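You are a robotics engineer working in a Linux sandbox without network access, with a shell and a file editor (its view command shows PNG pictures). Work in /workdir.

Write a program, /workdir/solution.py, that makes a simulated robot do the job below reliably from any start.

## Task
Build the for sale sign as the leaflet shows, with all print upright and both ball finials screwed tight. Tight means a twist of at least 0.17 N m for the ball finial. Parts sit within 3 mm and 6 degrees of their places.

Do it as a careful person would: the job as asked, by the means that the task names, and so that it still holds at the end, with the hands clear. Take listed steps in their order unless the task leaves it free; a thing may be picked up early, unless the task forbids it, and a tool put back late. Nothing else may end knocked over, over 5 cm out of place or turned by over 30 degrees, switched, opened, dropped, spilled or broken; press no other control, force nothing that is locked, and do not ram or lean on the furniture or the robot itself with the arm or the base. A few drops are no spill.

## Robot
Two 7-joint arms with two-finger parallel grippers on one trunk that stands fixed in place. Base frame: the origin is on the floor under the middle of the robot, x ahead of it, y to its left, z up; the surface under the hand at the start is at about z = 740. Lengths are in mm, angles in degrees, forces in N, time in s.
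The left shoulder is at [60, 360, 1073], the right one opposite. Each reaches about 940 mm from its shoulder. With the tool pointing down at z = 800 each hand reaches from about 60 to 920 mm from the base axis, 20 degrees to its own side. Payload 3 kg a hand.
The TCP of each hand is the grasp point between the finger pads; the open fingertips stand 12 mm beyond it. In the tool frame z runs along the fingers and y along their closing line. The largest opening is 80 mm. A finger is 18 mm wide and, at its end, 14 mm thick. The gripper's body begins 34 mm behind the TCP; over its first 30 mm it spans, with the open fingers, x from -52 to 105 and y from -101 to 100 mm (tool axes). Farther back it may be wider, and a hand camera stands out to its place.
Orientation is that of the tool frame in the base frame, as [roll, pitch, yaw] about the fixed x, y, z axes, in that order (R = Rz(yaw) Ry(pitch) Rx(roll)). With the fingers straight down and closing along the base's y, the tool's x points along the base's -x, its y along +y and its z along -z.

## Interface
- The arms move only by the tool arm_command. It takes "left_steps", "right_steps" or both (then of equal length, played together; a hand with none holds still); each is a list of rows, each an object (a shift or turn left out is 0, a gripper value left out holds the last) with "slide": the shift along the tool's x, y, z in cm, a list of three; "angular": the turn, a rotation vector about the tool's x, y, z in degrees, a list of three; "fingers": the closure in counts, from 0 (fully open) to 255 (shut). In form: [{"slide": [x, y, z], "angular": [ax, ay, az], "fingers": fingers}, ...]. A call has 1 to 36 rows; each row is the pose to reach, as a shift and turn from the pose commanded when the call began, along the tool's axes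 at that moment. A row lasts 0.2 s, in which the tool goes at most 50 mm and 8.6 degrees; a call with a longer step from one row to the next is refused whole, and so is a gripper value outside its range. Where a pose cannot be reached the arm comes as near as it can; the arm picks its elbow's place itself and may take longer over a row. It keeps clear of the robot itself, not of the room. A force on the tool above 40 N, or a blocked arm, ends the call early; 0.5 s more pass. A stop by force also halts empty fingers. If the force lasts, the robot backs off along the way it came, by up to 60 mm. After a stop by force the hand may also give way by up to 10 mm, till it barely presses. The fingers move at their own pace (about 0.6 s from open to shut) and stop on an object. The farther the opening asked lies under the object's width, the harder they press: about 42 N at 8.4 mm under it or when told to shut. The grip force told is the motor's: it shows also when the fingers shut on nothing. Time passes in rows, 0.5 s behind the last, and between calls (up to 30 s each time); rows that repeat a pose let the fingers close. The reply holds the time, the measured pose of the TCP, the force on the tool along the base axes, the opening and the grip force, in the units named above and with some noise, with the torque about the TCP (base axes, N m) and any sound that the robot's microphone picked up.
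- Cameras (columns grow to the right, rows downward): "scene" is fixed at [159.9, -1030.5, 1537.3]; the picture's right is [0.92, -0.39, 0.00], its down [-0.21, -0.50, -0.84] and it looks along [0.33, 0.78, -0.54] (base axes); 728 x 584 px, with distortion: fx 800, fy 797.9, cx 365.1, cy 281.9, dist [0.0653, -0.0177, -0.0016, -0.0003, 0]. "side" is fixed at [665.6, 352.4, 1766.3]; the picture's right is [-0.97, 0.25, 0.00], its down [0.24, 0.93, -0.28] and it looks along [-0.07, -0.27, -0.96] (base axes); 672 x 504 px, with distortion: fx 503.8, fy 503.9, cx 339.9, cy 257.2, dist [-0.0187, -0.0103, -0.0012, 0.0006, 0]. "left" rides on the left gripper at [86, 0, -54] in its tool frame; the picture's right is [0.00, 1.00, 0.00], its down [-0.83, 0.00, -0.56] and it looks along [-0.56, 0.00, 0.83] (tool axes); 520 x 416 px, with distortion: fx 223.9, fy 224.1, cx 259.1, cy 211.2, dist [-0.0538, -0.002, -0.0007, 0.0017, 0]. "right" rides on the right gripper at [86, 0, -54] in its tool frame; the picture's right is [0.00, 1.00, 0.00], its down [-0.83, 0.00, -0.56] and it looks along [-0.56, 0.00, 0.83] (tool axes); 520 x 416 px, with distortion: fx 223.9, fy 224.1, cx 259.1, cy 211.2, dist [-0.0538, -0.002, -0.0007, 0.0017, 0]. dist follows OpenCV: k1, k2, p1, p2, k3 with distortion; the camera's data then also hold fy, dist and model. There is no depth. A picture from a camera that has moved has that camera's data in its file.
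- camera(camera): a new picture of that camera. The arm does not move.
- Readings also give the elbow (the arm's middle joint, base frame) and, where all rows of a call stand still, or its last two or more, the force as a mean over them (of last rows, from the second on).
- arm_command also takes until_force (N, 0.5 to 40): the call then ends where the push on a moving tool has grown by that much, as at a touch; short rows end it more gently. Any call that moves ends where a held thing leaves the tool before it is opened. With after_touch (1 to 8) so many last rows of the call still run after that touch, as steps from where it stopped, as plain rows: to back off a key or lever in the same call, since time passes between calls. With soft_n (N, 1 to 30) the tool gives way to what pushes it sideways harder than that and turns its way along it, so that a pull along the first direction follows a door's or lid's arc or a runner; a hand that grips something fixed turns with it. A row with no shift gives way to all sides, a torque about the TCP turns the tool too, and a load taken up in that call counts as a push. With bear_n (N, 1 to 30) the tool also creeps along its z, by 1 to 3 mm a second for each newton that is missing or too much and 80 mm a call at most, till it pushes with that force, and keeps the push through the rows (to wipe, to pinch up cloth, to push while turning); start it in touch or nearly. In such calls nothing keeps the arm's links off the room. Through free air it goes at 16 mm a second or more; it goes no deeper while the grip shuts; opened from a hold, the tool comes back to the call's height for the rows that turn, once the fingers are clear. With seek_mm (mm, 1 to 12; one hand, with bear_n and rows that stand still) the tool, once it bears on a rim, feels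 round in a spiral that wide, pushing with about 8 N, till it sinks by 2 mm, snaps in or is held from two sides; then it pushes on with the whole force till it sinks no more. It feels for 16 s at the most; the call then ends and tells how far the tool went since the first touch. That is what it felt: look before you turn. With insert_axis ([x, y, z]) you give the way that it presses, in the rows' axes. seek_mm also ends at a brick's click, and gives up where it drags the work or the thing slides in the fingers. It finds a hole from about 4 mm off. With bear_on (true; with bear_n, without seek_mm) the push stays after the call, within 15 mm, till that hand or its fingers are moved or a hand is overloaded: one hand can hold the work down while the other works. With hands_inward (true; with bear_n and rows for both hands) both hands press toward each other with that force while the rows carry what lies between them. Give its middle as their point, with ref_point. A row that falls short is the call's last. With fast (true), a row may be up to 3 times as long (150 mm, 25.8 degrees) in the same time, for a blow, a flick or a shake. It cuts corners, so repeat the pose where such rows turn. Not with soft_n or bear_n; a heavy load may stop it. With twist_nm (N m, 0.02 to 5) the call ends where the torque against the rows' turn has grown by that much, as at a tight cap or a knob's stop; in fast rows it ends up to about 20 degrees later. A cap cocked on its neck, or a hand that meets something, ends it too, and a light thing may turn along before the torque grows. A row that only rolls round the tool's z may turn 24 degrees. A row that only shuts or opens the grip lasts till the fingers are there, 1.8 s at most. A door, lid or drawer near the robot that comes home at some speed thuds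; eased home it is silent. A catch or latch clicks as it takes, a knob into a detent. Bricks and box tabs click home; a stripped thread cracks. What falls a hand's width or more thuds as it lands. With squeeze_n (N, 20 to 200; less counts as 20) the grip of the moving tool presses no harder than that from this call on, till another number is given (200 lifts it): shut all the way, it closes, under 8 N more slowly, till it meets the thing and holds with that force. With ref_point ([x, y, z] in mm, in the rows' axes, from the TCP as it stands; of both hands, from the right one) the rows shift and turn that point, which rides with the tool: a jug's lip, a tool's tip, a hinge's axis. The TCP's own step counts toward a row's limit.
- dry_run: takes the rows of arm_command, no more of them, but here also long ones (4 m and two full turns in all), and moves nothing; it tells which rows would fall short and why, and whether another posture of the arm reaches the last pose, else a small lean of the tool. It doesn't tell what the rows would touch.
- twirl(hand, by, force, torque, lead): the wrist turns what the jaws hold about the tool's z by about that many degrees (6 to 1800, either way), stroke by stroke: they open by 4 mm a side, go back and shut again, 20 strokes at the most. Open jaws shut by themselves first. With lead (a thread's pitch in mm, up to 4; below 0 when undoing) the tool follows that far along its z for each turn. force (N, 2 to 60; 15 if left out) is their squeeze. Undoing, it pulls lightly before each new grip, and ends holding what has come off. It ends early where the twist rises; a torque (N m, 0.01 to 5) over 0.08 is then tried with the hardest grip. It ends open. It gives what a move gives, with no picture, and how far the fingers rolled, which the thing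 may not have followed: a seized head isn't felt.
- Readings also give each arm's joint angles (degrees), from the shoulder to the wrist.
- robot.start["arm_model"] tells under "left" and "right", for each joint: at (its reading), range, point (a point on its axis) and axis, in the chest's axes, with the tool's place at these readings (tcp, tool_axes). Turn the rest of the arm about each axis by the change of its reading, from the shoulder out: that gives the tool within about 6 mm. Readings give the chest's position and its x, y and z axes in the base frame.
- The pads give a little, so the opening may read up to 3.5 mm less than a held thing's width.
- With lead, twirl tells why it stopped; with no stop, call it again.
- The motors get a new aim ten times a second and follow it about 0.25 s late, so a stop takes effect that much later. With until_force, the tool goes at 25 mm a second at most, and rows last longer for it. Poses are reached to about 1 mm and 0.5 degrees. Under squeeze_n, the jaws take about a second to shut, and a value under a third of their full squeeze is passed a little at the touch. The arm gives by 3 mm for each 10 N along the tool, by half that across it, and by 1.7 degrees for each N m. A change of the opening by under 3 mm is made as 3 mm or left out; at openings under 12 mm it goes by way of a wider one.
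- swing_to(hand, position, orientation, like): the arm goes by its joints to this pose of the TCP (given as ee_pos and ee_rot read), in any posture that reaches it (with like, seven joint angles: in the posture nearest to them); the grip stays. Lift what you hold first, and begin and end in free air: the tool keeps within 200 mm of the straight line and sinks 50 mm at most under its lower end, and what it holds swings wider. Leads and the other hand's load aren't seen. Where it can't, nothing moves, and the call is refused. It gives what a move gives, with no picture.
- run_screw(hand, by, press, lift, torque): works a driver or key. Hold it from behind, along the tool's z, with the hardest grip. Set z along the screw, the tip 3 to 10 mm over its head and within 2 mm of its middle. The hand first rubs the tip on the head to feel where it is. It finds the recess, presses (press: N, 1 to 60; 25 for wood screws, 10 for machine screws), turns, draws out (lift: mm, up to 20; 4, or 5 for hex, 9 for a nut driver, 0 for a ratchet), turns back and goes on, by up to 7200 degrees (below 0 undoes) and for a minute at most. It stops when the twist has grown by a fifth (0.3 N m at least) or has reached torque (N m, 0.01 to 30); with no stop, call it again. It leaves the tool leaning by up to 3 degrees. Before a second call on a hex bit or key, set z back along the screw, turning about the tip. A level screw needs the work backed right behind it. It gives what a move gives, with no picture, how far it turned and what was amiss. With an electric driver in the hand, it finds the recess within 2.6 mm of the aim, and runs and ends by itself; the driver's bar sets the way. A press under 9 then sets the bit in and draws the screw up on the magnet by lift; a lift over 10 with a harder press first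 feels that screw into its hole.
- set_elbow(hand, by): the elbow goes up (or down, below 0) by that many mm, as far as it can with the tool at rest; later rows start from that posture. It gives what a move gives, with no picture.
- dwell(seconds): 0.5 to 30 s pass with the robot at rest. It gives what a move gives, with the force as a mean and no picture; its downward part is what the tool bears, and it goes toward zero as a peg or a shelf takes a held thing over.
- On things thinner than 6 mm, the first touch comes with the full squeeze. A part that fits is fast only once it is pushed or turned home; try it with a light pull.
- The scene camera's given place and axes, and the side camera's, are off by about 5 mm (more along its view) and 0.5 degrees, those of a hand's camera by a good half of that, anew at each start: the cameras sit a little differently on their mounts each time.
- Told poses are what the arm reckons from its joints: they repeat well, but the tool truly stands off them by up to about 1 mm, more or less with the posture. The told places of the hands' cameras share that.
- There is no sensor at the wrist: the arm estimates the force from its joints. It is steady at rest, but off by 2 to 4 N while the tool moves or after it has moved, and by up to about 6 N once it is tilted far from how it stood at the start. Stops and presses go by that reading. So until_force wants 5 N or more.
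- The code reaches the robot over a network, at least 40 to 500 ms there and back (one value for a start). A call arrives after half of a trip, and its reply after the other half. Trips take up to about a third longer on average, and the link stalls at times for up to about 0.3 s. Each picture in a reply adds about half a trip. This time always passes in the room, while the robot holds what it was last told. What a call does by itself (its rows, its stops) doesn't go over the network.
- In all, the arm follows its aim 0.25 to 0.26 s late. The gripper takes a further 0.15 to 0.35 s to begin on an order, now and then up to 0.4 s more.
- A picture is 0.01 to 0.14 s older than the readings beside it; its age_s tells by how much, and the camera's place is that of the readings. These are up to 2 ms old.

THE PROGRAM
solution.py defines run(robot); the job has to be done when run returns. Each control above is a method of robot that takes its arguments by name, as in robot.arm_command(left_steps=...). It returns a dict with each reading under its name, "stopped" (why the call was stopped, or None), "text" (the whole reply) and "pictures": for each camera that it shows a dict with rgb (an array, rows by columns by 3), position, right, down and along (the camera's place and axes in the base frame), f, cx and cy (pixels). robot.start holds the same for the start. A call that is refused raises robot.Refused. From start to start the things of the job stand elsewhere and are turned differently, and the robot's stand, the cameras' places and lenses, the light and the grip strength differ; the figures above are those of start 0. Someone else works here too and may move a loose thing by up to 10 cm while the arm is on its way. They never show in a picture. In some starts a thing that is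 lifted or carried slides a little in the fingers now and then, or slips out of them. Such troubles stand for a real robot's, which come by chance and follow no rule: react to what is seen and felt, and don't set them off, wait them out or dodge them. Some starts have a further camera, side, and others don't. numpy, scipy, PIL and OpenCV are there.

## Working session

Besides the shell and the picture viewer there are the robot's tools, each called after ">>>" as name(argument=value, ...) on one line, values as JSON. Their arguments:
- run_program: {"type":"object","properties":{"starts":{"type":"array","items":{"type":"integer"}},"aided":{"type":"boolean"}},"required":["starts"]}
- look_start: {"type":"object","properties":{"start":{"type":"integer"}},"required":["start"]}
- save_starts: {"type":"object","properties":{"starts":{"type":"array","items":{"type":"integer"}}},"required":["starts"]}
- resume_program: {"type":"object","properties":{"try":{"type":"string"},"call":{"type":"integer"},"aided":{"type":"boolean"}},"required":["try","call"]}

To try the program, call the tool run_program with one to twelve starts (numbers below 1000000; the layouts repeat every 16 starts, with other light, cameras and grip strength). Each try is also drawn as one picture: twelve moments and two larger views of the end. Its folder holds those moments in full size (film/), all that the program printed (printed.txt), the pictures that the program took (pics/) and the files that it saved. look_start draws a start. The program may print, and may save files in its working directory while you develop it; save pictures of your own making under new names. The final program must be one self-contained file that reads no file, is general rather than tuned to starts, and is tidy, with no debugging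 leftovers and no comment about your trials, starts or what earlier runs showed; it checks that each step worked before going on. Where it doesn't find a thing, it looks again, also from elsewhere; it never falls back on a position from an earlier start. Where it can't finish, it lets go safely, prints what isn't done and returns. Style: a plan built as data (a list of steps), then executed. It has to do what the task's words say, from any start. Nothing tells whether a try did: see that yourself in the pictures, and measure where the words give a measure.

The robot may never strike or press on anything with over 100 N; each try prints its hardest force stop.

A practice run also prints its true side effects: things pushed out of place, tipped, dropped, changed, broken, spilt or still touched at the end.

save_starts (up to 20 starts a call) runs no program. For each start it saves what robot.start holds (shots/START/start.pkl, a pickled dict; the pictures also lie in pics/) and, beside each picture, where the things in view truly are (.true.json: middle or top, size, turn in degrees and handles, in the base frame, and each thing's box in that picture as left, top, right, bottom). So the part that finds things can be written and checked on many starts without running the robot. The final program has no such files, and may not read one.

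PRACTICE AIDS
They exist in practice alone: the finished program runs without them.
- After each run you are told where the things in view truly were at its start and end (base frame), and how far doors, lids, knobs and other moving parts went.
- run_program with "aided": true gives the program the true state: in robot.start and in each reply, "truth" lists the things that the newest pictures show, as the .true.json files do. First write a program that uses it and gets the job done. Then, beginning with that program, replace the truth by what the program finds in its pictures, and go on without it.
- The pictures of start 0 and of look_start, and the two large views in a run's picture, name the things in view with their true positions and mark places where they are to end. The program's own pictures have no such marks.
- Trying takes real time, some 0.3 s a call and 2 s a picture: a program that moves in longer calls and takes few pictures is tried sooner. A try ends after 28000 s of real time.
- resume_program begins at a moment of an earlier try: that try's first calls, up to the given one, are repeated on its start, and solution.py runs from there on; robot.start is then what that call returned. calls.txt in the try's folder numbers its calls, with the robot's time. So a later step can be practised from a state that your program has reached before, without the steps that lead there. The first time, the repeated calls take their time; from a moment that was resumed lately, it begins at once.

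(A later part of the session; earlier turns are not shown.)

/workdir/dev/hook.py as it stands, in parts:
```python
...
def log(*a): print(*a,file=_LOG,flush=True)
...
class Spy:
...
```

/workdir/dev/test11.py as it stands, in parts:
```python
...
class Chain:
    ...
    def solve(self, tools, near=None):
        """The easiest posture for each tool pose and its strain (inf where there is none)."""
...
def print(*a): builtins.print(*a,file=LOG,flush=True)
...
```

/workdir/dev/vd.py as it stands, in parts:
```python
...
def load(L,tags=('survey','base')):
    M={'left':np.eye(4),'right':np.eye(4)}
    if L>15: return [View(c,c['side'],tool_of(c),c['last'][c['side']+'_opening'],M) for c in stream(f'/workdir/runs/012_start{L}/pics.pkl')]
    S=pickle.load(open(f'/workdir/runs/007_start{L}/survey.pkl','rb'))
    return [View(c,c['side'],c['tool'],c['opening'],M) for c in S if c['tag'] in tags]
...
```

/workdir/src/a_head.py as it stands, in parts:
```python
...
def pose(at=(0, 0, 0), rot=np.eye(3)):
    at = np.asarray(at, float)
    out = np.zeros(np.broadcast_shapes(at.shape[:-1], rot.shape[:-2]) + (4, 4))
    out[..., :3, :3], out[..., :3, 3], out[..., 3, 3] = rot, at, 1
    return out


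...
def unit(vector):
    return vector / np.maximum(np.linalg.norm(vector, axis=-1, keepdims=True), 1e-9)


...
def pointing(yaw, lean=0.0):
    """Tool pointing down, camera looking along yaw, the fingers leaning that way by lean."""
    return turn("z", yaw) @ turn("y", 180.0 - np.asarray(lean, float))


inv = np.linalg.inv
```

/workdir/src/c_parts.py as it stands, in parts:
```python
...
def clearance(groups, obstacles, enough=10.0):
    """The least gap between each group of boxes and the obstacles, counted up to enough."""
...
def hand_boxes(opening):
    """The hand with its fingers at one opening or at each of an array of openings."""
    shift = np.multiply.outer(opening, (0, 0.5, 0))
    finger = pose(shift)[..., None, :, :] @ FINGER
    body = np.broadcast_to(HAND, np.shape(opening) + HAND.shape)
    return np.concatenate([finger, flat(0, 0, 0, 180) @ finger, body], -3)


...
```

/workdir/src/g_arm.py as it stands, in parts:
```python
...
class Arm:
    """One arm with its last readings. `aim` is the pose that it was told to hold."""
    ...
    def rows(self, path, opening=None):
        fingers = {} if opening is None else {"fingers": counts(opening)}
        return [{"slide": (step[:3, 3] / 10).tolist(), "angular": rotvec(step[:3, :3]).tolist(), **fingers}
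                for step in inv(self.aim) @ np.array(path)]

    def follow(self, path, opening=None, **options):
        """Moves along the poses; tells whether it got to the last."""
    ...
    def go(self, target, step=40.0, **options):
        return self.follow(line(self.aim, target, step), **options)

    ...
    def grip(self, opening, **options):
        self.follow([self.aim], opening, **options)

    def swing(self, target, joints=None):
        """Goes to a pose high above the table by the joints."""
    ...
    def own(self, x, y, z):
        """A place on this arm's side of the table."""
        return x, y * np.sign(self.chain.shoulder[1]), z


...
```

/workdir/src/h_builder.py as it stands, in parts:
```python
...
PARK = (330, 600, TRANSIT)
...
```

```bash
cd /workdir; cat src/g_arm.py src/h_builder.py
```

```text
# ---------------------------------------------------------------- the arms

def counts(opening):
    return int(round(255 * (1 - opening / 80)))


def line(start, end, step=40.0):
    """Poses from start to end, no more than step apart."""
    length, angle = apart(start, end)
    rows = int(max(length / step, angle / 8)) + 1
    return [between(start, end, row / rows) for row in range(1, rows + 1)]


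class Arm:
    """One arm with its last readings. `aim` is the pose that it was told to hold."""

    def __init__(self, robot, side):
        self.robot, self.side, self.chain = robot, side, Chain(robot.start, side)
        self.note(robot.start, self.read(robot.start))

    def read(self, reply):
        rot = Rotation.from_euler("xyz", reply[self.side + "_ee_rot"], degrees=True)
        return pose(reply[self.side + "_ee_pos"], rot.as_matrix())

    def note(self, reply, aim=None):
        """Takes in a reply. Where the hand did not get to its aim, it now aims at where it is."""
        self.at, self.stopped = self.read(reply), reply["stopped"]
        self.force, self.joints = (np.array(reply[self.side + key]) for key in ("_wrist_force", "_joint angles"))
        self.opening = reply[self.side + "_opening"]
        self.arrived = aim is not None and not self.stopped and max(apart(aim, self.at)) < 4
        self.aim = aim if self.arrived else self.at
        return self.arrived

    def rows(self, path, opening=None):
        fingers = {} if opening is None else {"fingers": counts(opening)}
        return [{"slide": (step[:3, 3] / 10).tolist(), "angular": rotvec(step[:3, :3]).tolist(), **fingers}
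                for step in inv(self.aim) @ np.array(path)]

    def follow(self, path, opening=None, **options):
        """Moves along the poses; tells whether it got to the last."""
        for first in range(0, len(path), 36):
            piece = path[first:first + 36]
            reply = self.robot.arm_command(**{self.side + "_steps": self.rows(piece, opening)}, **options)
            if not self.note(reply, piece[-1]):
                break
        return self.arrived

    def go(self, target, step=40.0, **options):
        return self.follow(line(self.aim, target, step), **options)

    def lift(self, height, step=40.0, **options):
        return self.go(moved(self.aim, height * UP), step, **options)

    def settle(self):
        """Takes out what the hand stands off its aim, sideways."""
        error = (self.aim - self.at)[:3, 3] * (1, 1, 0)
        if np.linalg.norm(error) > 0.5:
            self.go(moved(self.aim, error))

    def seek(self, width=3):
        """Feels round for a hole under the held part."""
        rows = self.rows([self.aim] * 2)
        self.note(self.robot.arm_command(**{self.side + "_steps": rows}, bear_n=8, seek_mm=width,
                                         insert_axis=(-self.aim[2, :3]).tolist()))

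    def grip(self, opening, **options):
        self.follow([self.aim], opening, **options)

    def swing(self, target, joints=None):
        """Goes to a pose high above the table by the joints."""
        joints = self.chain.solve(target[None])[0][0] if joints is None else joints
        angles = Rotation.from_matrix(target[:3, :3]).as_euler("xyz", degrees=True)
        try:
            reply = self.robot.swing_to(hand=self.side, position=target[:3, 3].tolist(),
                                        orientation=angles.tolist(), like=joints.tolist())
        except self.robot.Refused:
            return False
        return self.note(reply, target)

    def own(self, x, y, z):
        """A place on this arm's side of the table."""
        return x, y * np.sign(self.chain.shoulder[1]), z


def together(arms, paths, opening=None):
    """Moves both arms at once along paths of equal length; tells whether they got to the ends."""
    reply = arms[0].robot.arm_command(**{arm.side + "_steps": arm.rows(path, opening) for arm, path in zip(arms, paths)})
    return all([arm.note(reply, path[-1]) for arm, path in zip(arms, paths)])


# ---------------------------------------------------------------- doing the work

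PARK = (330, 600, TRANSIT)
# Poses for looking over the table, for the left arm: x, y, z, yaw and lean.
SURVEY = [(440, 420, 1110, 0, 0), (660, 430, 1110, 0, 0), (660, 170, 1110, 0, 0), (440, 100, 1110, 0, 0),
          (720, 110, 1100, 180, -25), (770, 380, 1100, 180, -25)]
SECOND_SURVEY = [(480, 300, 1080, 0, -30), (540, 20, 1080, 0, -30), (620, 60, 1080, 180, -10), (830, 240, 1090, 180, -35),
                 (620, 440, 1080, 180, -10)]
TIGHT = 0.25            # N m
ATTEMPTS = 6


class Builder:
    """Carries out the plan, looking before and after each move of a part."""

    def __init__(self, robot):
        self.robot, self.scene = robot, Scene()
        self.arms = {side: Arm(robot, side) for side in ("left", "right")}
        self.planner = Planner({side: arm.chain for side, arm in self.arms.items()}, self.scene.things, NO_BOXES)
        self.awkward = []       # parts that are to be set within easy reach as soon as that can be done
        self.tones = {}         # how the table last looked to each camera
        self.held = self.grip = None    # the part in a hand, and the tool's pose in the frame of that part

    # ---- getting about

    def rise(self, arm):
        """Takes a hand straight up out of the work."""
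        if arm.aim[2, 3] < TRANSIT - 25:
            load = [arm.aim @ hand_boxes(0)] + ([arm.aim @ inv(self.grip) @ self.held.kind.boxes] if self.held else [])
            sky = self.planner.sky() if self.scene.base.pose is not None else TABLE
            hover = moved(arm.aim, UP * max(sky - bounds(np.concatenate(load))[0][:, 2].min(), 0))
            perch = self.planner.perches(arm.side, hover[None])[0]
            arm.follow(line(arm.aim, hover) + line(hover, perch))

    def park(self, arm):
        home = pose(arm.own(*PARK), pointing(arm.own(0, 45, 0)[1]))
        if apart(arm.at, home)[0] > 20:
            self.rise(arm)
            arm.swing(home)

    def use(self, side):
        """One arm, with the other out of its way."""
        for arm in self.arms.values():
            if arm.side != side:
                self.park(arm)
        return self.arms[side]

    def travel(self, arm, reach):
        self.rise(arm)
        if not arm.swing(reach.perch, reach.joints):
            raise Trouble(f"the {arm.side} arm cannot swing to its place")

    def widest(self, part, tool, openings):
        """The first of these openings at which the fingers touch nothing."""
        gaps = clearance(tool @ hand_boxes(np.minimum(openings, 80))[:, :6], self.planner.obstacles(part)[1:])
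        return min(80, next((opening for opening, gap in zip(openings, gaps) if gap > 2), openings[-1]))

    # ---- looking

    def look(self, arm):
        if self.held:
            self.held.pose = arm.at @ inv(self.grip)
        picture = self.robot.camera(camera=arm.side)["pictures"][arm.side]
        view = View(picture, arm.side, arm.at, arm.opening, self.scene.mounts, self.scene.boxes(), self.tones.get(arm.side))
        self.tones[arm.side] = view.table_tone
        compare(self, arm)  #DEV
        return view

    def tour(self, stations):
        views = []
        for side in ("right", "left"):
            arm = self.use(side)
            self.rise(arm)
            views += [self.look(arm) for x, y, z, yaw, lean in stations if arm.swing(pose(arm.own(x, y, z), pointing(yaw, lean)))]
        return views

    def circle(self, arm, point, height=330.0):
        """Views of a point from several sides."""
        yaws, leans = np.array(list(itertools.product(range(0, 360, 30), (0, -20)))).T
        tools = pose(rot=pointing(yaws, leans))
        sight = tools[:, :3, :3] @ turn("y", -27)[:, 2]
        tools[:, :3, 3] = point - sight * ((height + 60) / -sight[:, 2:]) - tools[:, :3, :3] @ (86, 0, -54)
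        joints, cost = arm.chain.solve(tools)
        cost[clearance(tools[:, None] @ hand_boxes(80), self.planner.obstacles(self.held), 50.0) < 50] = np.inf
        views = []
        self.rise(arm)
        while len(views) < 3 and cost.min() < 10:
            best = cost.argmin()
            cost[abs(wrapped(yaws - yaws[best])) < 70] = np.inf
            if arm.swing(tools[best], joints[best]):
                views.append(self.look(arm))
        return views

    def survey(self):
        """Finds all things, and how the cameras sit on the hands."""
        scene = self.scene
        for stations in (SURVEY, SURVEY + SECOND_SURVEY, SURVEY + SECOND_SURVEY):
            views, missing = self.tour(stations), ["base"]
            for thing in scene.things:
                thing.pose = None
            if "base" not in scene.survey(views, "base", "leaflet"):
                for side in self.arms:
                    views += self.circle(self.use(side), scene.base.middle(), 290.0)
                missing = scene.survey(views, "rack", "stand", *LOOSE) if scene.calibrate(views) else missing
            log('SURVEY missing',missing,{k:(m[:3,3].round(1),rotvec(m[:3,:3]).round(2).tolist()) for k,m in scene.mounts.items()})  #DEV
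            if not missing:
                self.planner.clutter = clutter_in(views, scene.boxes())
                return
        raise Lost("not found: " + ", ".join(missing))

    def watch(self, arm):
        """A view from where the hand is, after making sure that the things in it are where they were."""
        view = self.look(arm)
        strays = self.scene.strays(view, self.held)
        log('   strays',[t.name for t in strays]) if strays else None  #DEV
        if any([self.relocate(arm, thing) for thing in strays]):
            raise Trouble("something has been moved")
        if strays:
            raise Trouble("a second look was needed")
        return view

    def relocate(self, arm, thing):
        """Looks for a thing round its last place, then all over the table. Tells whether it has moved."""
        last = thing.middle()
        area = np.clip(last[:2] + np.outer((-1, 1), (1, 1)) * (150 + thing.kind.size.max() / 2), *WORK_AREA)
        views = self.circle(arm, last)
        if not self.scene.find(thing, views, area) and (self.held or not self.scene.find(thing, views + self.tour(SURVEY))):
            raise Lost(f"the {thing.name} is not to be found")
        log('   relocated',thing.name,last,thing.middle())  #DEV
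        return np.linalg.norm(thing.middle() - last) > 5

    # ---- picking and placing

    def take(self, part, leg):
        """Picks a part up."""
        arm, reach = self.use(leg.side), leg.pick
        self.travel(arm, reach)
        views = [self.watch(arm)]
        above = moved(reach.tool, 70 * UP)
        arm.follow(line(arm.aim, reach.hover) + line(reach.hover, above), self.widest(part, above, [80, 60, 40, leg.width + 8]))
        views.append(self.watch(arm))
        match = self.scene.refine(part, views[-1:])
        log('   refine',part.name,(match.pose-part.pose)[:3,3],round(apart(match.pose,part.pose)[1],1),'s',round(match.score(),2),round(match.agreement,2))  #DEV
        if match.score() < SEEN:
            self.relocate(arm, part.holder or part)
            raise Trouble(f"the {part.name} is not where it was")
        shift, part.pose = match.pose @ inv(part.pose), match.pose
        tool = shift @ reach.tool
        if np.greater(apart(tool, reach.tool), (4, 8)).any():
            raise Trouble(f"the {part.name} lies otherwise than it seemed")
        arm.grip(self.widest(part, tool, leg.width + np.array([24, 16, 10, FINGER_ROOM])))
        arm.go(moved(tool, 25 * UP))
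        arm.go(tool, 5, until_force=8)
        if apart(arm.at, tool)[0] > 2.5:
            arm.lift(40, 10)
            raise Trouble(f"the fingers met something beside the {part.name}")
        arm.grip(0)
        slip = (inv(tool) @ arm.at)[:3, 3] * (1, 0, 1)
        self.held, self.grip, self.width = part, inv(shift @ reach.part) @ tool @ pose(slip), leg.width
        self.look(arm)  #DEV
        arm.lift(part.depth + 6, 6)
        part.holder, part.depth = None, 0.0
        self.check_hold(arm)
        self.rise(arm)
        self.look(arm)  #DEV
        self.check_hold(arm)

    def check_hold(self, arm):
        if not -3.6 < arm.opening - self.width < 1.5:
            part, self.held = self.held, None
            self.tour(SURVEY)  #DEV
            raise Lost(f"the {part.name} is not in the fingers")

    def in_hand(self, arm, view):
        match = self.scene.match(self.held, [view], play=(4, 0, 4, 0, 4, 0), pivot=arm.at).slide().snap()
        d = inv(arm.at) @ match.pose @ self.grip  #DEV
        return d[:3, 3], rotvec(d[:3, :3]), round(match.score(), 2), round(match.agreement, 2)

    def release(self, arm):
        part, self.held = self.held, None
        part.pose = arm.at @ inv(self.grip)
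        arm.grip(self.widest(part, arm.at, self.width + np.array([14, 9, FINGER_ROOM])))
        arm.lift(30, 10)

    def set_down(self, arm, reach):
        """Stands the held part on the table."""
        part = self.held
        self.travel(arm, reach)
        self.check_hold(arm)
        self.watch(arm)
        tool = reach.part @ self.grip
        arm.follow(line(arm.aim, reach.hover) + line(reach.hover, moved(tool, 15 * UP)))
        self.check_hold(arm)
        arm.go(moved(tool, -5 * UP), 3, until_force=5)
        self.release(arm)
        part.pose = reach.part

    def insert(self, arm, reach, step):
        """Lowers the held part into its seat and lets go of it."""
        part, base = self.held, self.scene.base
        seat, slide = inv(base.pose) @ reach.part, (reach.tool @ inv(self.grip) - reach.part)[2, 3]
        slide = slide if slide > 0.9 and step.slide else 0.0
        self.travel(arm, reach)
        self.check_hold(arm)
        views = [self.watch(arm)]
        for height in (max(step.depth, slide) + 25, max(step.depth + 4, slide)):
            match = self.scene.refine(base, views[-2:], 4.0)
            log('   base',(match.pose-base.pose)[:2,3],round(wrapped(yaw_of(match.pose)-yaw_of(base.pose)),2),'s',round(match.score(),2),round(match.agreement,2))  #DEV
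            base.pose = match.pose
            tool = base.pose @ seat @ self.grip
            way = [reach.hover] if len(views) == 1 and reach.hover[2, 3] > tool[2, 3] + height else []
            for target in way + [moved(tool, height * UP)]:
                arm.go(target, 40 if len(views) == 1 else 10)
            self.check_hold(arm)
            views += [self.look(arm)] if len(views) == 1 else []
        arm.settle()
        for _ in range(4):
            arm.lift(tool[2, 3] + (slide or -3) - arm.aim[2, 3], 5, until_force=6)
            left = arm.at[2, 3] - tool[2, 3]
            log('   left',round(left,1),'of',step.depth,'slide',round(slide,1),(arm.at-tool)[:2,3])  #DEV
            if left < slide + 2:
                break
            if left > step.depth + 4:
                arm.lift(10, 10)
                raise Trouble(f"the {part.name} sticks {left:.0f} mm above its seat")
            arm.seek()
        else:
            arm.lift(step.depth + 10 - left, 10)
            raise Trouble(f"the {part.name} does not go in")
        self.release(arm)
        part.pose, part.fitted = base.pose @ seat, True

    def confirm(self, arm, part):
        """Makes sure that a part sits in its seat."""
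        arm.lift(40)
        view = self.look(arm)
        match = self.scene.match(part, [view], play=(0, 0, 8, 0, 0, 0)).slide().snap()
        log('   confirm',part.name,round((match.pose-part.pose)[2,3],1),'s',round(match.score(),2),round(match.agreement,2))  #DEV

    def carry(self, part, leg, step):
        """Takes a part along one leg of its way."""
        arm = self.arms[leg.side]
        self.take(part, leg)
        for attempt in range(ATTEMPTS):
            try:
                if leg.final:
                    self.insert(arm, leg.place, step)
                    return self.confirm(arm, part)
                return self.set_down(arm, leg.place)
            except Lost:
                raise
            except Trouble as trouble:
                log('TROUBLE',trouble)  #DEV
                if leg.final:
                    leg = self.planner.onward(part, leg.side, self.grip, self.width, self.planner.seat(step)) or leg
        raise Lost(f"the {part.name} cannot be placed")

    def fetch(self, part, leg):
        """Slides a lying part nearer."""
        arm = self.use(leg.side)
        self.travel(arm, leg.pick)
        self.watch(arm)
        arm.follow(line(arm.aim, leg.pick.hover) + line(leg.pick.hover, moved(leg.pick.tool, 25 * UP)), 50)
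        if arm.go(leg.pick.tool, 5, until_force=8):
            arm.grip(0)
            arm.go(leg.place.tool, 6, until_force=10)
            arm.grip(50)
        arm.lift(30, 10)
        self.relocate(arm, part)

    def make_room(self, at, keep_free=NO_BOXES):
        """Brings the awkward parts to the open table, as far as they can be got at now."""
        for part in list(self.awkward):
            for _ in range(ATTEMPTS):
                if part.fitted or part not in self.awkward:
                    break
                bearable = AWKWARD if self.planner.done < 2 and not len(keep_free) else 3 * AWKWARD
                ways = self.planner.detours(part, self.planner.picks(part), *self.planner.outlook(part, at), keep_free)
                leg = cheapest(ways) if self.planner.ease(part) < bearable else None
                pull = None if leg else self.planner.fetch(part)
                try:
                    if leg:
                        log('CLEAR',part.name,leg.side,round(leg.cost))  #DEV
                        self.carry(part, leg, None)
                        self.awkward.remove(part)
                    elif pull and pull.cost < 30:
                        log('FETCH',part.name)  #DEV
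                        self.fetch(part, pull)
                    else:
                        break
                except Lost:
                    raise
                except Trouble as trouble:
                    log('TROUBLE',trouble)  #DEV

    def haul(self, goal):
        """Slides the base to a pose by its two rods."""
        base, hauls = self.scene.base, self.planner.hauls(goal)
        if not hauls:
            return
        arms = list(self.arms.values())
        for arm in arms:
            self.park(arm)
        for arm in arms:
            self.travel(arm, hauls[arm.side])
            view = self.watch(arm)
        start = self.scene.refine(base, [view]).pose
        grips = [inv(base.pose) @ hauls[arm.side].tool for arm in arms]
        together(arms, [[between(arm.aim, hauls[arm.side].hover, part) for part in np.linspace(0.1, 1, 10)] for arm in arms], 40)
        together(arms, [[between(arm.aim, start @ grip, part) for part in np.linspace(0.1, 1, 10)] for arm, grip in zip(arms, grips)])
        for arm in arms:
            arm.grip(0)
        if all(4 < arm.opening < 10 for arm in arms):
            together(arms, [[between(start, goal, part) @ grip for part in np.linspace(0, 1, 36)] for grip in grips])
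        base.pose = arms[0].at @ inv(grips[0])
        base.pose = flat(*base.pose[:2, 3], TABLE, yaw_of(base.pose))
        for arm in arms:
            arm.grip(40)
        together(arms, [[moved(arm.aim, UP * height) for height in np.linspace(15, 150, 10)] for arm in arms])
        base.pose = self.scene.refine(base, self.circle(self.use("right"), base.middle()), 15.0).pose

    def arrange(self):
        """Sets the base where the arms reach all of its seats."""
        base = self.scene.base
        goal, hauls = Siting(self.planner).best()
        self.awkward = self.planner.hemmed_in(goal)
        log('SITE',(goal-base.pose)[:2,3],wrapped(yaw_of(goal)-yaw_of(base.pose)),[p.name for p in self.awkward])  #DEV
        if hauls:
            sweep = self.planner.sweep(goal)
            self.awkward += [part for part in self.planner.loose()
                             if part not in self.awkward and clearance(part.boxes()[None], sweep, 20.0)[0] < 15]
            self.make_room(goal, sweep)
            self.haul(goal)

    def fit(self, step):
        """Brings a part to its seat."""
        for attempt in range(2 * ATTEMPTS):
            part, leg = self.planner.choose(step)
            if not leg:
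                raise Lost(f"no arm has a way to bring the {step.part}")
            log('LEG',part.name,leg.side,round(leg.cost),'w',leg.width,'final',leg.final,(inv(leg.pick.part)@leg.pick.tool)[:3,3],'tilt',[round(np.degrees(np.arccos(-r.tool[2,2].clip(-1,1)))*np.sign(r.tool[2,0]+1e-3)) for r in(leg.pick,leg.place)])  #DEV
            try:
                self.carry(part, leg, step)
            except Lost:
                raise
            except Trouble as trouble:
                log('TROUBLE',trouble)  #DEV
            if part.fitted:
                self.last = part
                return
        raise Lost(f"the {step.part} could not be fitted")

    def screw(self, step):
        """Turns the finial that was just set on down its rod till it is tight."""
        part, base = self.last, self.scene.base
        side, reach = self.planner.upright_reach(part, part.pose, 14)
        arm = self.use(side)
        self.travel(arm, reach)
        arm.follow(line(arm.aim, reach.hover), 45)
        arm.go(reach.tool, 8)
        for _ in range(6):
            reply = self.robot.twirl(hand=side, by=1800, force=20, torque=TIGHT, lead=1.25)
            arm.note(reply)
            if "rose to the torque" in reply["text"]:
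                break
        log('   screwed',(arm.at-reach.tool)[:3,3])  #DEV
        arm.grip(45)
        arm.lift(45, 10)
        part.pose = base.pose @ pose(step.seat)

    def build(self):
        self.survey()
        self.arrange()
        for self.planner.done, step in enumerate(PLAN):
            self.make_room(self.scene.base.pose)
            (self.fit if isinstance(step, Fit) else self.screw)(step)
        self.planner.done = len(PLAN)

    def finish(self):
        for arm in self.arms.values():
            self.park(arm)


def run(robot):
    robot = Spy(robot)  #DEV
    builder = Builder(robot)
    try:
        builder.build()
    except Trouble as trouble:
        print(f"Stopped: {trouble}. Not done: " + ", ".join(step.part for step in PLAN[builder.planner.done:]))
    builder.finish()
```

```bash
cd /workdir; cat dev/hook.py dev/rv.py dev/vd.py dev/lg.sh dev/build.sh dev/r1.py dev/p1.py dev/truth.py dev/ld.py; ls runs; du -sh runs; df -h /workdir
```

```text
# ================= dev hook
import pickle as _pk, time as _tm
np.set_printoptions(suppress=True,linewidth=220,precision=1)
_LOG=open('log.txt','w')
def log(*a): print(*a,file=_LOG,flush=True)
NAMES={'sign base':'base','phone strip':'strip','for sale panel':'panel','open house plate':'plate','green feature tile':'green tile','teal feature tile':'teal tile','orange feature tile':'orange tile','grooved post':'post','top rail':'rail','card holder':'holder','business card pack':'pack','desk pen':'pen','ball finial':'finial','slotted panel holder':'rack','post holder':'stand'}
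_SAID={}
def compare(b,arm):
    s=b.robot;out=[]
    s.pic.update(belief=[(t.name,t.pose,t.fitted,t is b.held) for t in b.scene.things],mounts=dict(b.scene.mounts),grip=b.grip);_pk.dump(s.pic,s.f);s.f.flush()
    for t in s.truth or []:
        mine=[m for m in b.scene.named(NAMES.get(t['name'])) if m.pose is not None]
        if not mine: continue
        c=np.array(t['centre']);m=min(mine,key=lambda m:np.linalg.norm(m.middle()-c));d=c-m.middle()
        if m.name=='base': d[2]=0
        dt=t['tilt']-np.degrees(np.arccos(m.pose[2,2].clip(-1,1)))
        dy=0 if m.kind.round else (t['yaw']-yaw_of(m.pose)+90)%180-90
        if m is b.held: out.append(f'HELD {m.name} tool{d@arm.at[:3,:3]} dz {d[2]:.1f} dtilt {dt:.0f} dyaw {dy:.1f}')
        elif np.linalg.norm(np.r_[d,dt/2,dy/2]-_SAID.get(id(m),0))>2.3:
            _SAID[id(m)]=np.r_[d,dt/2,dy/2];out.append(f'TRUE {m.name} {d} dtilt {dt:.0f} dyaw {dy:.0f}')
    log(f'  #{s.n} camera {arm.side}',*out)
class Spy:
    def __init__(s,robot): s.r=robot;s.start=robot.start;s.Refused=robot.Refused;s.n=0;s.last=robot.start;s.f=open('pics.pkl','wb')
    def __getattr__(s,name):
        def call(**kw):
            try: r=getattr(s.r,name)(**kw)
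            except s.Refused as e: log('  REFUSED',name,str(e)[:300]);raise
            s.n+=1
            if name=='camera':
                c=dict(r['pictures'][kw['camera']]);c.update(side=kw['camera'],n=s.n,truth=r.get('truth'),last={k:v for k,v in s.last.items() if k.startswith(('left_','right_','time'))})
                s.truth=r.get('truth');s.pic=c;return r
            if name=='dry_run': return r
            s.last=r
            skip=('left_','right_','chest','time','left joints','right joints','stops so far','truth')
            txt=' | '.join(l[:200] for l in r['text'].split('\n') if l and not l.startswith(skip)).replace("the force on the tool changed by as much as was asked; the commanded pose now lies on the row's line, as far along as the tool got",'TOUCH')
            for side in [kw['hand']] if 'hand' in kw else [k[:-6] for k in kw if k.endswith('_steps')] or ['left','right']:
                opt={k:v for k,v in kw.items() if k not in('hand','position','orientation','like','insert_axis') and not k.endswith('_steps')}
                st=kw.get(side+'_steps',[])
                if st and 'fingers' in st[-1]: opt['f']=round(80-st[-1]['fingers']/255*80)
                log(f'  #{s.n} {r["time"]:.0f}s {name[:5]} {side[0]} n{len(st)}',r[side+'_ee_pos'],'F',r[side+'_wrist_force'],'o',r[side+'_opening'],opt or '',txt)
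            return r
        return call
exec(open('/workdir/dev/vd.py').read())
def pics(run): return stream(f'/workdir/runs/{run}/pics.pkl')
def view_of(c,M,known=NO_BOXES): return View(c,c['side'],tool_of(c),c['last'][c['side']+'_opening'],M,known)
def layout(run): return int(run.split('start')[1])%16
def report(S,V,T):
    out=[]
    for th in S.things:
        if th.pose is None: out.append(th.name+' NONE');continue
        sc=S.match(th,V).score()
        if th.name=='leaflet': continue
        t=min((t for t in T if t.name==th.name),key=lambda t:np.linalg.norm(t.middle()-th.middle()));d=np.linalg.norm(th.middle()-t.middle())
        a=min(apart(th.pose@k,t.pose)[1] for k in t.kind.turns)
        out+=[f'{th.name[:4]} {sc*100:.0f} BAD {d:.0f} {a:.0f}'] if d>3 or a>8 or sc<.2 else []
    return '|'.join(out)
def mounts(S): return {k:(m[:3,3].round(1),rotvec(m[:3,:3]).round(2).tolist()) for k,m in S.mounts.items()}
def at_call(P,n): return next(c for c in P if c['n']>=n)
def scene_of(c):
    S=Scene();S.mounts.update(c['mounts'])
    for t,(name,p,fitted,held) in zip(S.things,c['belief']): t.pose,t.fitted=p,fitted
    return S
def show(items,path='/workdir/tmp/s.png',cols=3,boxes=True):
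    ims=[];cache={}
    for run,n in items:
        c=at_call(cache.setdefault(run,None) or cache.__setitem__(run,pics(run)) or cache[run],n);S=scene_of(c);v=view_of(c,S.mounts)
        im=draw(v,S.boxes()) if boxes else c['rgb'].copy();cv2.putText(im,f'{run[4:]} #{n}',(4,14),0,.5,(255,255,255));ims.append(im)
    sheet(ims,cols,path)
exec(open('/workdir/dev/ld.py').read())
from sheet2 import sheet
def stream(p):
    f=open(p,'rb');out=[]
    while True:
        try: out.append(pickle.load(f))
        except Exception: return out
def tool_of(c):
    s=c['side'];return pose(c['last'][s+'_ee_pos'],Rotation.from_euler('xyz',c['last'][s+'_ee_rot'],degrees=True).as_matrix())
def load(L,tags=('survey','base')):
    M={'left':np.eye(4),'right':np.eye(4)}
    if L>15: return [View(c,c['side'],tool_of(c),c['last'][c['side']+'_opening'],M) for c in stream(f'/workdir/runs/012_start{L}/pics.pkl')]
    S=pickle.load(open(f'/workdir/runs/007_start{L}/survey.pkl','rb'))
    return [View(c,c['side'],c['tool'],c['opening'],M) for c in S if c['tag'] in tags]
def draw(v,things,k=1,col=(255,0,255)):
    im=cv2.resize(v.rgb.clip(0,255).astype(np.uint8),None,fx=k,fy=k,interpolation=cv2.INTER_CUBIC)
    for b in things:
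        c=carry(b,CORNERS)
        for i in range(8):
            for j in (1,2,4):
                if i&j==0:
                    p=(v.project(c[i]+np.linspace(0,1,9)[:,None]*(c[i|j]-c[i]))+.5)*k-.5
                    if abs(p).max()<1500*k: cv2.polylines(im,[(p*16).astype(np.int32)],False,col,1,cv2.LINE_AA,4)
    return im
ALL=(16,17,19,22,24,25,27,28,31,2,4,5,7,8,10,13,14)
#!/bin/bash
# lg.sh run from to : calls from..to without idle lines
awk -v a=$2 -v b=${3:-99999} '{ if (match($0,/^  #[0-9]+/)) n=substr($0,4,RLENGTH-3)+0; if (n>=a && n<=b) print }' runs/$1/log.txt | grep -Ev "camera (left|right)$" | sed -e 's/arm_c //' -e "s/{'until_force': \([0-9]*\)}/u\1/" -e 's/stopped in row \([0-9]*\) ([a-z]* hand)/@\1/' -e 's/\.[0-9],/,/g' -e 's/  */ /g' | cut -c1-${W:-220}
#!/bin/bash
# build.sh [dev files...]
cd /workdir; cat src/*.py > solution.py; for f in "$@"; do cat dev/$f >> solution.py; done; python3 -m py_compile solution.py; wc -l solution.py
exec(open('/workdir/dev/rv.py').read())
for run in sys.argv[1:]:
    S=Scene();P=pics(run);V=[view_of(c,S.mounts) for c in P[:12]];T=true_things(TRUTH[layout(run)])
    S.survey(V,'base','leaflet');S.calibrate(V);print(round(S.match(S.base,V).snap().agreement,2),end=' ')
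    miss=S.survey(V,'rack','stand',*LOOSE);S.clutter=clutter_in(V,S.boxes());print(run,report(S,V,T),mounts(S),flush=True)
    sheet([draw(v,np.concatenate([S.boxes(),S.clutter])) for v in V],4,'/workdir/tmp/s.png')
exec(open('/workdir/dev/ld.py').read())
def tilt(T): return int(np.degrees(np.arccos(min(1,-T[2,2]))))
def sim(P,verbose=True):
    out=[]
    for P.done,step in enumerate(PLAN):
        P.todo=[p for p in P.todo if not p.fitted]
        room(P,P.base.pose,out)
        t0=time.time()
        if isinstance(step,Screw):
            side,r=P.upright_reach(part,P.base.pose@pose(step.seat),21);out.append(f'scr {side[0]}{r.cost:.0f}');continue
        part,leg=P.choose(step);s=step.part[:6]
        for k in range(3):
            if not leg: s+=' NONE';break
            G=inv(leg.pick.part)@leg.pick.tool
            s+=f' {leg.side[0]}{leg.cost:.0f}'
            if verbose: s+=f' w{leg.width:.0f} at{G[:3,3]} t{tilt(leg.pick.tool)}>{tilt(leg.place.tool)} cam{int(leg.place.tool[2,0]*10)} slide{(leg.place.tool@inv(G))[2,3]-leg.place.part[2,3]:.0f} ({leg.pick.cost:.0f},{leg.place.cost:.0f}) {time.time()-t0:.1f}s'
            if leg.final: break
            part.pose,part.depth=leg.place.part,0;leg=P.route(part,P.seat(step))
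        part.pose=P.seat(step).poses[0];part.fitted=True;out.append(s)
    return out
def room(P,at,out,keep=NO_BOXES):
    for part in list(P.todo):
        for k in range(3):
            later,seat=P.outlook(part,at)
            leg=cheapest(P.detours(part,P.picks(part),later,seat,keep)) if P.ease(part)<(AWKWARD if P.done<2 and not len(keep) else 60) else None
            if leg: out.append(f'clear {part.name} {leg.side[0]}{leg.cost:.0f}({leg.pick.cost:.0f})');part.pose,part.depth=leg.place.part,0;P.todo.remove(part);break
            leg=P.fetch(part)
            if not leg or leg.cost>30: break
            out.append(f'fetch {leg.cost:.0f}');part.pose=leg.place.part
def prepare(P):
    t0=time.time();goal,hauls=Siting(P).best();out=[f'site {time.time()-t0:.0f}s']
    P.todo=P.hemmed_in(goal)
    if hauls:
        keep=P.sweep(goal);P.todo+=[p for p in P.loose() if p not in P.todo and clearance(p.boxes()[None],keep,20.)[0]<15]
        room(P,goal,out,keep)
        out.append(f'DRAG {(goal-P.base.pose)[:2,3]} {wrapped(yaw_of(goal)-yaw_of(P.base.pose)):.0f}');P.base.pose=goal
    return out
if __name__=='__main__':
  for L in map(int,sys.argv[2:]):
    P=Planner(chains_of(L),true_things(TRUTH[L]),np.zeros((0,4,4)));t0=time.time()
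    v=sys.argv[1]=='v';print(L,('\n' if v else '|').join(prepare(P)+sim(P,v)),round(time.time()-t0),flush=True)
import json,glob
TRUTH={}
for s in range(16):
    T={}
    for f in glob.glob(f'/workdir/shots/{s}/pics/*.true.json'):
        for t in json.load(open(f))['things']: T[(t['name'],tuple(t['centre']))]=t
    TRUTH[s]=list(T.values())
import sys,pickle,glob,time;sys.path.insert(0,'/workdir/dev')
for f in sorted(glob.glob('/workdir/src/*.py')): exec(compile(open(f).read(),f,'exec'))
from truth import TRUTH
np.set_printoptions(suppress=True,precision=1,linewidth=200)
NAMES={'sign base':'base','phone strip':'strip','for sale panel':'panel','open house plate':'plate','green feature tile':'green tile','teal feature tile':'teal tile','orange feature tile':'orange tile','grooved post':'post','top rail':'rail','card holder':'holder','business card pack':'pack','desk pen':'pen','ball finial':'finial'}
def true_things(T):
    out=[]
    for t in T:
        if t['name'] not in NAMES: continue
        n=NAMES[t['name']];k=KINDS[n];x,y,z=t['centre']
        if n=='finial' and t['tilt']>45: th=Thing(n,k.resting(turn('z',t['yaw'])@turn('y',90),x,y))
        else:
            foot=TABLE if n in('base','rail','holder','pack') and t['foot_top_z'][0]<742 else t['foot_top_z'][0]
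            th=Thing(n,flat(x,y,foot,t['yaw']),{'post':18,'pen':22}.get(n,14 if foot==746 else 0))
        out.append(th)
    g=lambda n:[t for t in out if t.name==n]
    if g('strip') and g('panel'):
        a,b=g('strip')[0].pose[:3,3],g('panel')[0].pose[:3,3];out.append(Thing('rack',flat(*(a-(b-a)/2)[:2],TABLE,yaw_of(g('strip')[0].pose))))
    if g('pen') and g('post'): out.append(Thing('stand',flat(*g('pen')[0].pose[:2,3],TABLE,yaw_of(g('post')[0].pose))))
    return out
def chains_of(L):
    st=pickle.load(open(f'/workdir/shots/{L}/start.pkl','rb'));return {s:Chain(st,s) for s in('left','right')}
002_start1
003_start0
004_start0
005_start0
006_start2
006_start5
007_start10
007_start13
007_start14
007_start2
007_start4
007_start5
007_start7
007_start8
008_start0
009_start0
010_start0
011_start0
011_start7
012_start16
012_start17
012_start19
012_start22
012_start24
012_start25
012_start27
012_start28
012_start31
013_start32
013_start34
013_start35
013_start41
014_start48
014_start50
014_start51
014_start56
014_start57
014_start60
1002M	runs
Filesystem      Size  Used Avail Use% Mounted on
/dev/vda        252G  2.5G   79G   4% /
```

View /workdir/start0/pics/000_scene.png

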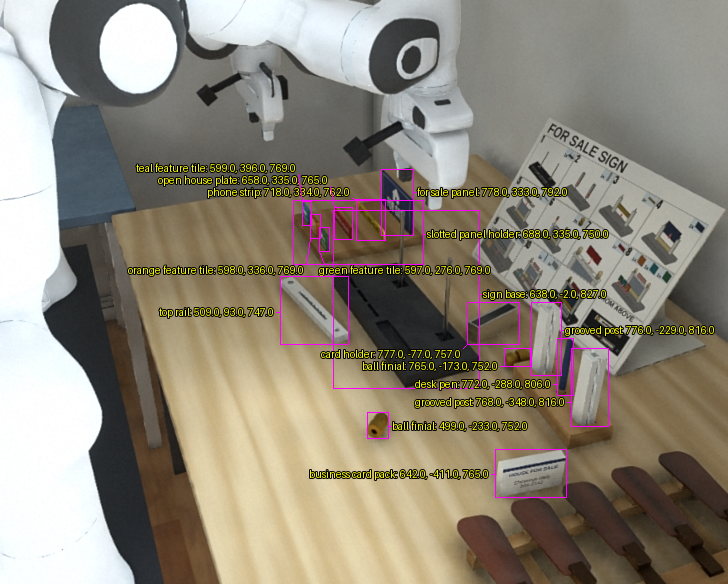

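```bash
cd /workdir; ls runs/014_start57 runs/014_start57/film | head -40; grep -h "left the tool" runs/01[34]*/log.txt | cut -c1-250; for r in runs/01[34]*; do echo $r $(tail -1 $r/log.txt | cut -c1-20) $(cat $r/printed.txt | cut -c1-100); done; python3 -c "
import json;d=json.load(open('shots/0/pics/000_scene.true.json'));print(d['things'][3])"
```

```text
runs/014_start57:
calls.txt
film
film.png
log.txt
pics
pics.pkl
printed.txt
solution.py

runs/014_start57/film:
00_0s.png
01_24s.png
02_52s.png
03_74s.png
04_122s.png
05_149s.png
06_191s.png
07_225s.png
08_277s.png
09_325s.png
10_384s.png
11_443s.png
  #59 135s arm_c r n9 [742.0, -88.6, 922.5] F [-2.3, 0.4, -1.0] o 0.0  stopped in row 5 (right hand): the held thing left the tool; the commanded pose is now the measured one
  #200 438s arm_c r n9 [571.3, -438.1, 964.3] F [-1.3, -0.7, 1.4] o 0.0  heard: thud | stopped in row 6 (right hand): the held thing left the tool; the commanded pose is now the measured one
  #53 121s arm_c r n6 [788.7, -374.6, 1003.8] F [-0.7, -1.2, -1.4] o 0.0  stopped in row 3 (right hand): the held thing left the tool; the commanded pose is now the measured one
  #278 637s arm_c l n8 [781.2, 393.4, 1100.2] F [-0.8, 1.4, 0.9] o 0.0  heard: thud | stopped in row 8 (left hand): the held thing left the tool; the commanded pose is now the measured one
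  #200 397s swing l n0 [537.6, -144.8, 1105.3] F [3.5, 1.0, 1.2] o 0.0  heard: thud | stopped (left hand): the held thing left the tool; the commanded pose is now the measured one
runs/013_start34 TROUBLE the right ar Stopped: the strip could not be fitted. Not done: strip, panel, rail, finial, finial, finial, finial
runs/013_start41 #219 397s swing r Stopped: the strip is not in the fingers. Not done: strip, panel, rail, finial, finial, finial, fini
runs/014_start48 #87 183s swing l n Stopped: the holder is not in the fingers. Not done: post, post, strip, panel, rail, finial, finial,
runs/014_start50 #228 494s swing l Stopped: the finial is not in the fingers. Not done: finial, finial, finial, finial, plate, orange t
runs/014_start51 #81 166s swing l n Stopped: the post is not in the fingers. Not done: post, post, strip, panel, rail, finial, finial, f
runs/014_start56 #306 687s swing l Stopped: the panel is not in the fingers. Not done: panel, rail, finial, finial, finial, finial, pla
runs/014_start57 #228 443s swing l Stopped: the rail is not in the fingers. Not done: rail, finial, finial, finial, finial, plate, oran
runs/014_start60 #426 1474s swing l Stopped: the orange tile cannot be placed. Not done: orange tile, teal tile, green tile, holder, pac
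{'name': 'open house plate', 'centre': [658.0, 335.0, 765.0], 'size': [100.0, 4.0, 38.0], 'yaw': -91.0, 'tilt': 0, 'foot_top_z': [746.0, 784.0], 'box': [334, 207, 352, 239]}
```

```bash
cd /workdir; cat > dev/t15.py <<'EOF'

def run(robot):
    robot=Spy(robot);A={s:Arm(robot,s) for s in('left','right')};L,R=A['left'],A['right']
    rng=np.random.default_rng(0)
    def tool(z,y,at=(0,0,0)):
        z,y=unit(np.array(z,float)),unit(np.array(y,float));return pose(at,np.c_[np.cross(y,z),y,z])
    # relative poses of the left tool in the right tool's frame
    rel={'tip-crossed':tool((0,0,-1),(1,0,0),(0,0,-20)),
         'tip-par-25':tool((0,0,-1),(0,1,0),(-22,0,-20)),
         'perp-crossed-back':tool((1,0,0),(0,0,1),(0,0,10)),
         'perp-par-back':tool((1,0,0),(0,1,0),(0,0,25)),
         'perp-par-front':tool((-1,0,0),(0,-1,0),(0,0,25)),
         '135-par':tool((1,0,-1),(0,1,0),(0,0,0)),
         '135-crossed':tool((1,0,-1),(1,0,1),(0,0,0))}
    for name,T in rel.items():
        M=pose((500,0,1120),Rotation.random(1500,random_state=1).as_matrix())
        jr,cr=R.chain.solve(M);jl,cl=L.chain.solve(M@T);jb,cb=L.chain.solve(M@T@pose((0,0,-150)),jl)
        c=cr+cl+cb+abs(jb-jl).max(1)/20+3*(M[:,1,2]<0.2)+3*((M@T)[:,1,2]>-0.2);i=c.argmin()
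        for a in (L,R): a.swing(pose(a.own(*PARK),pointing(a.own(0,45,0)[1])))
        ok=R.swing(M[i],jr[i]),L.swing(M[i]@T@pose((0,0,-150)),jb[i]);log(name,ok,round(c[i],1))
        for o in (40,):
            R.grip(6);L.grip(o)
            path=[M[i]@T@pose((0,0,z)) for z in np.linspace(-145,0,30)]
            r=robot.dry_run(left_steps=L.rows(path));log('  DRY',r['text'][:500])
            gaps=clearance(np.array(path)[:,None]@hand_boxes(o),M[i]@hand_boxes(6),200.0);log('  gaps',gaps[10:].round())
            k=np.nonzero(gaps>3)[0][-1];L.follow(path[:k+1],until_force=8);log('  rel',(inv(M[i]@T)@L.at)[:3,3],'wanted',np.linspace(-145,0,30)[k])
            L.go(path[0])
EOF
dev/build.sh hook.py t15.py
```

```text
1752 solution.py
```

>>> run_program(starts=[0], aided=true)

```text
start 0: the program ran to its end; ended at 161 s after 63 calls; force stops 0; side effects: none; picture: runs/015_start0/film.png
truly, at the start (base frame, mm): sign base middle [638.0, -2.0, 827.0], turned -90.0 degrees; phone strip middle [718.0, 334.0, 762.0], turned -91.0 degrees; for sale panel middle [778.0, 333.0, 792.0], turned -91.0 degrees; open house plate middle [658.0, 335.0, 765.0], turned -91.0 degrees; green feature tile middle [597.0, 276.0, 769.0], turned -91.0 degrees; teal feature tile middle [599.0, 396.0, 769.0], turned -91.0 degrees; orange feature tile middle [598.0, 336.0, 769.0], turned -91.0 degrees; grooved post middle [776.0, -229.0, 816.0], turned -94.0 degrees; grooved post middle [768.0, -348.0, 816.0], turned -94.0 degrees; top rail middle [509.0, 93.0, 747.0], turned -81.0 degrees; card holder middle [777.0, -77.0, 757.0], turned 16.0 degrees; business card pack middle [642.0, -411.0, 765.0], turned -8.0 degrees; desk pen middle [772.0, -288.0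, 806.0], turned -94.0 degrees; ball finial middle [499.0, -233.0, 752.0], turned 46.0 degrees; ball finial middle [765.0, -173.0, 752.0], turned 178.0 degrees; slotted panel holder middle [688.0, 335.0, 750.0], turned -91.0 degrees
truly, at the end (base frame, mm): sign base middle [638.0, -2.0, 827.0], turned -90.0 degrees; phone strip middle [718.0, 334.0, 762.0], turned -91.0 degrees; for sale panel middle [778.0, 333.0, 792.0], turned -91.0 degrees; open house plate middle [658.0, 335.0, 765.0], turned -91.0 degrees; green feature tile middle [597.0, 276.0, 769.0], turned -91.0 degrees; teal feature tile middle [599.0, 396.0, 769.0], turned -91.0 degrees; orange feature tile middle [598.0, 336.0, 769.0], turned -91.0 degrees; grooved post middle [776.0, -229.0, 816.0], turned -94.0 degrees; grooved post middle [768.0, -348.0, 816.0], turned -94.0 degrees; top rail middle [509.0, 93.0, 747.0], turned -81.0 degrees; card holder middle [777.0, -77.0, 757.0], turned 16.0 degrees; business card pack middle [642.0, -411.0, 765.0], turned -8.0 degrees; desk pen middle [772.0, -288.0, 806.0], turned -94.0 degrees; ball finial middle [499.0, -233.0, 752.0], turned 46.0 degrees; ball finial middle [765.0, -173.0, 752.0], turned 178.0 degrees; fan blade middle [530.0, -538.0, 766.0], turned 90.0 degrees
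```

```bash
cd /workdir; grep -v "swing" runs/015_start0/log.txt | grep -v "n1 " | cut -c1-420
```

```text
tip-crossed (False, np.True_) 2.1
  DRY every row is in reach
  gaps [51. 46. 41. 36. 31. 26. 21. 16. 11. 11. 11. 11. 10. 10.  9.  9.  9.  9.  5.  0.]
  #7 20s arm_c l n29 [505.7, -5.8, 1107.4] F [-0.8, 1.2, 1.0] o 40.0 {'until_force': 8} 
  rel [-0.4 -0.4 -5. ] wanted -5.0
  #8 21s arm_c l n4 [456.7, 49.0, 1225.9] F [0.3, 0.1, 0.5] o 40.0  
tip-par-25 (False, np.True_) 2.0
  DRY every row is in reach
  gaps [51. 46. 41. 36. 31. 26. 21. 16. 11.  6.  4.  4.  4.  3.  3.  2.  2.  2.  2. -0.]
  #15 39s arm_c l n25 [515.8, -2.9, 1136.1] F [-1.1, -0.3, 2.0] o 40.0 {'until_force': 8} 
  rel [  0.2  -0.1 -25. ] wanted -25.0
  #16 41s arm_c l n3 [458.2, 32.8, 1234.9] F [-0.5, -0.9, -0.4] o 40.0  
perp-crossed-back (np.True_, np.True_) 1.4
  DRY every row is in reach
  gaps [29. 24. 19. 18. 18. 18. 16. 11. 11.  9.  5.  5.  5.  5.  2. -0. -0. -0. -0. -0.]
  #24 62s arm_c l n24 [488.7, 21.3, 1140.1] F [-0.8, 1.1, 0.2] o 40.0 {'until_force': 8} 
  rel [  0.    0.1 -29.7] wanted -30.0
  #25 63s arm_c l n3 [469.6, 80.6, 1237.3] F [-1.5, -0.4, -0.5] o 40.0  
perp-par-back (np.True_, np.True_) 1.3
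  DRY every row is in reach
  gaps [56. 55. 50. 48. 48. 47. 42. 37. 32. 28. 23. 19. 14.  9.  4.  4.  4.  0. -0. -0.]
  #33 88s arm_c l n27 [475.9, 16.1, 1121.5] F [0.1, 0.1, 1.9] o 40.0 {'until_force': 8} 
  rel [  0.2   0.2 -15. ] wanted -15.0
  #34 89s arm_c l n4 [421.5, 45.7, 1235.8] F [-0.3, 0.2, -0.3] o 40.0  
perp-par-front (np.True_, np.True_) 1.3
  DRY every row is in reach
  gaps [23. 18. 14. 10.  6.  2.  0.  0.  0.  0.  0. -0. -0. -0. -0. -0. -0. -0. -0. -0.]
  #42 113s arm_c l n15 [443.2, 22.9, 1170.2] F [0.4, -0.7, 1.4] o 40.0 {'until_force': 8} 
  rel [ -0.2  -0.1 -75.1] wanted -75.0
  #43 114s arm_c l n2 [409.4, 37.3, 1229.8] F [0.2, 0.0, 1.1] o 40.0  
135-par (np.True_, np.True_) 1.6
  DRY every row is in reach
  gaps [68. 63. 58. 53. 48. 43. 38. 33. 28. 23. 18. 13.  8.  3.  3.  3.  1. -0. -0. -0.]
  #51 138s arm_c l n24 [487.3, 14.6, 1143.3] F [0.3, 0.3, 1.7] o 40.0 {'until_force': 8} 
  rel [ -0.4  -0.6 -30.3] wanted -30.0
  #52 139s arm_c l n3 [440.5, 67.9, 1233.6] F [0.2, -0.9, -0.6] o 40.0  
135-crossed (False, np.True_) 1.7
  DRY every row is in reach
  gaps [68. 63. 58. 53. 48. 43. 40. 36. 33. 29. 25. 22. 18. 15. 11.  8.  5.  2. -0. -0.]
  #59 160s arm_c l n27 [497.7, 6.1, 1133.4] F [0.0, -0.7, 0.7] o 40.0 {'until_force': 8} 
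  rel [ -0.7  -0.1 -14.9] wanted -15.0
  #60 161s arm_c l n4 [474.3, 54.3, 1251.6] F [-1.2, 0.0, -0.1] o 40.0  
```

```bash
cd /workdir; grep -E "swing|REFUSED" runs/015_start0/log.txt | head -12 | cut -c1-330; grep -E "REFUSED" runs/01[345]*/log.txt | cut -d: -f2- | sed 's/[0-9.]\+/N/g' | sort | uniq -c | cut -c1-300
```

```text
  #1 3s swing l n0 [329.6, 600.3, 1100.2] F [0.6, -1.2, 0.8] o 80.0  
  #2 6s swing r n0 [329.4, -599.8, 1100.1] F [0.7, 0.2, 0.0] o 80.0  
  REFUSED swing_to it found no way there; nothing moved
  #3 9s swing l n0 [455.7, 50.7, 1231.1] F [-0.5, 2.1, -1.1] o 80.0  
  #9 25s swing l n0 [329.9, 599.8, 1100.1] F [1.8, 1.2, 1.3] o 40.0  
  #10 26s swing r n0 [329.8, -600.1, 1100.0] F [0.2, 0.0, 0.3] o 5.3  
  REFUSED swing_to it found no way there; nothing moved
  #11 31s swing l n0 [456.3, 34.5, 1239.7] F [3.0, 0.0, -0.2] o 40.0  
  #17 46s swing l n0 [329.6, 600.2, 1099.9] F [-1.8, -2.0, -0.2] o 40.0  
  #18 47s swing r n0 [329.8, -600.1, 1100.0] F [0.3, -0.5, -0.2] o 5.3  
  #19 50s swing r n0 [499.7, 0.9, 1119.9] F [2.6, -1.0, 0.0] o 5.3  
  #20 54s swing l n0 [468.6, 82.2, 1241.4] F [0.8, 0.6, 0.6] o 40.0  
     14   REFUSED swing_to it found no way there; nothing moved
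```

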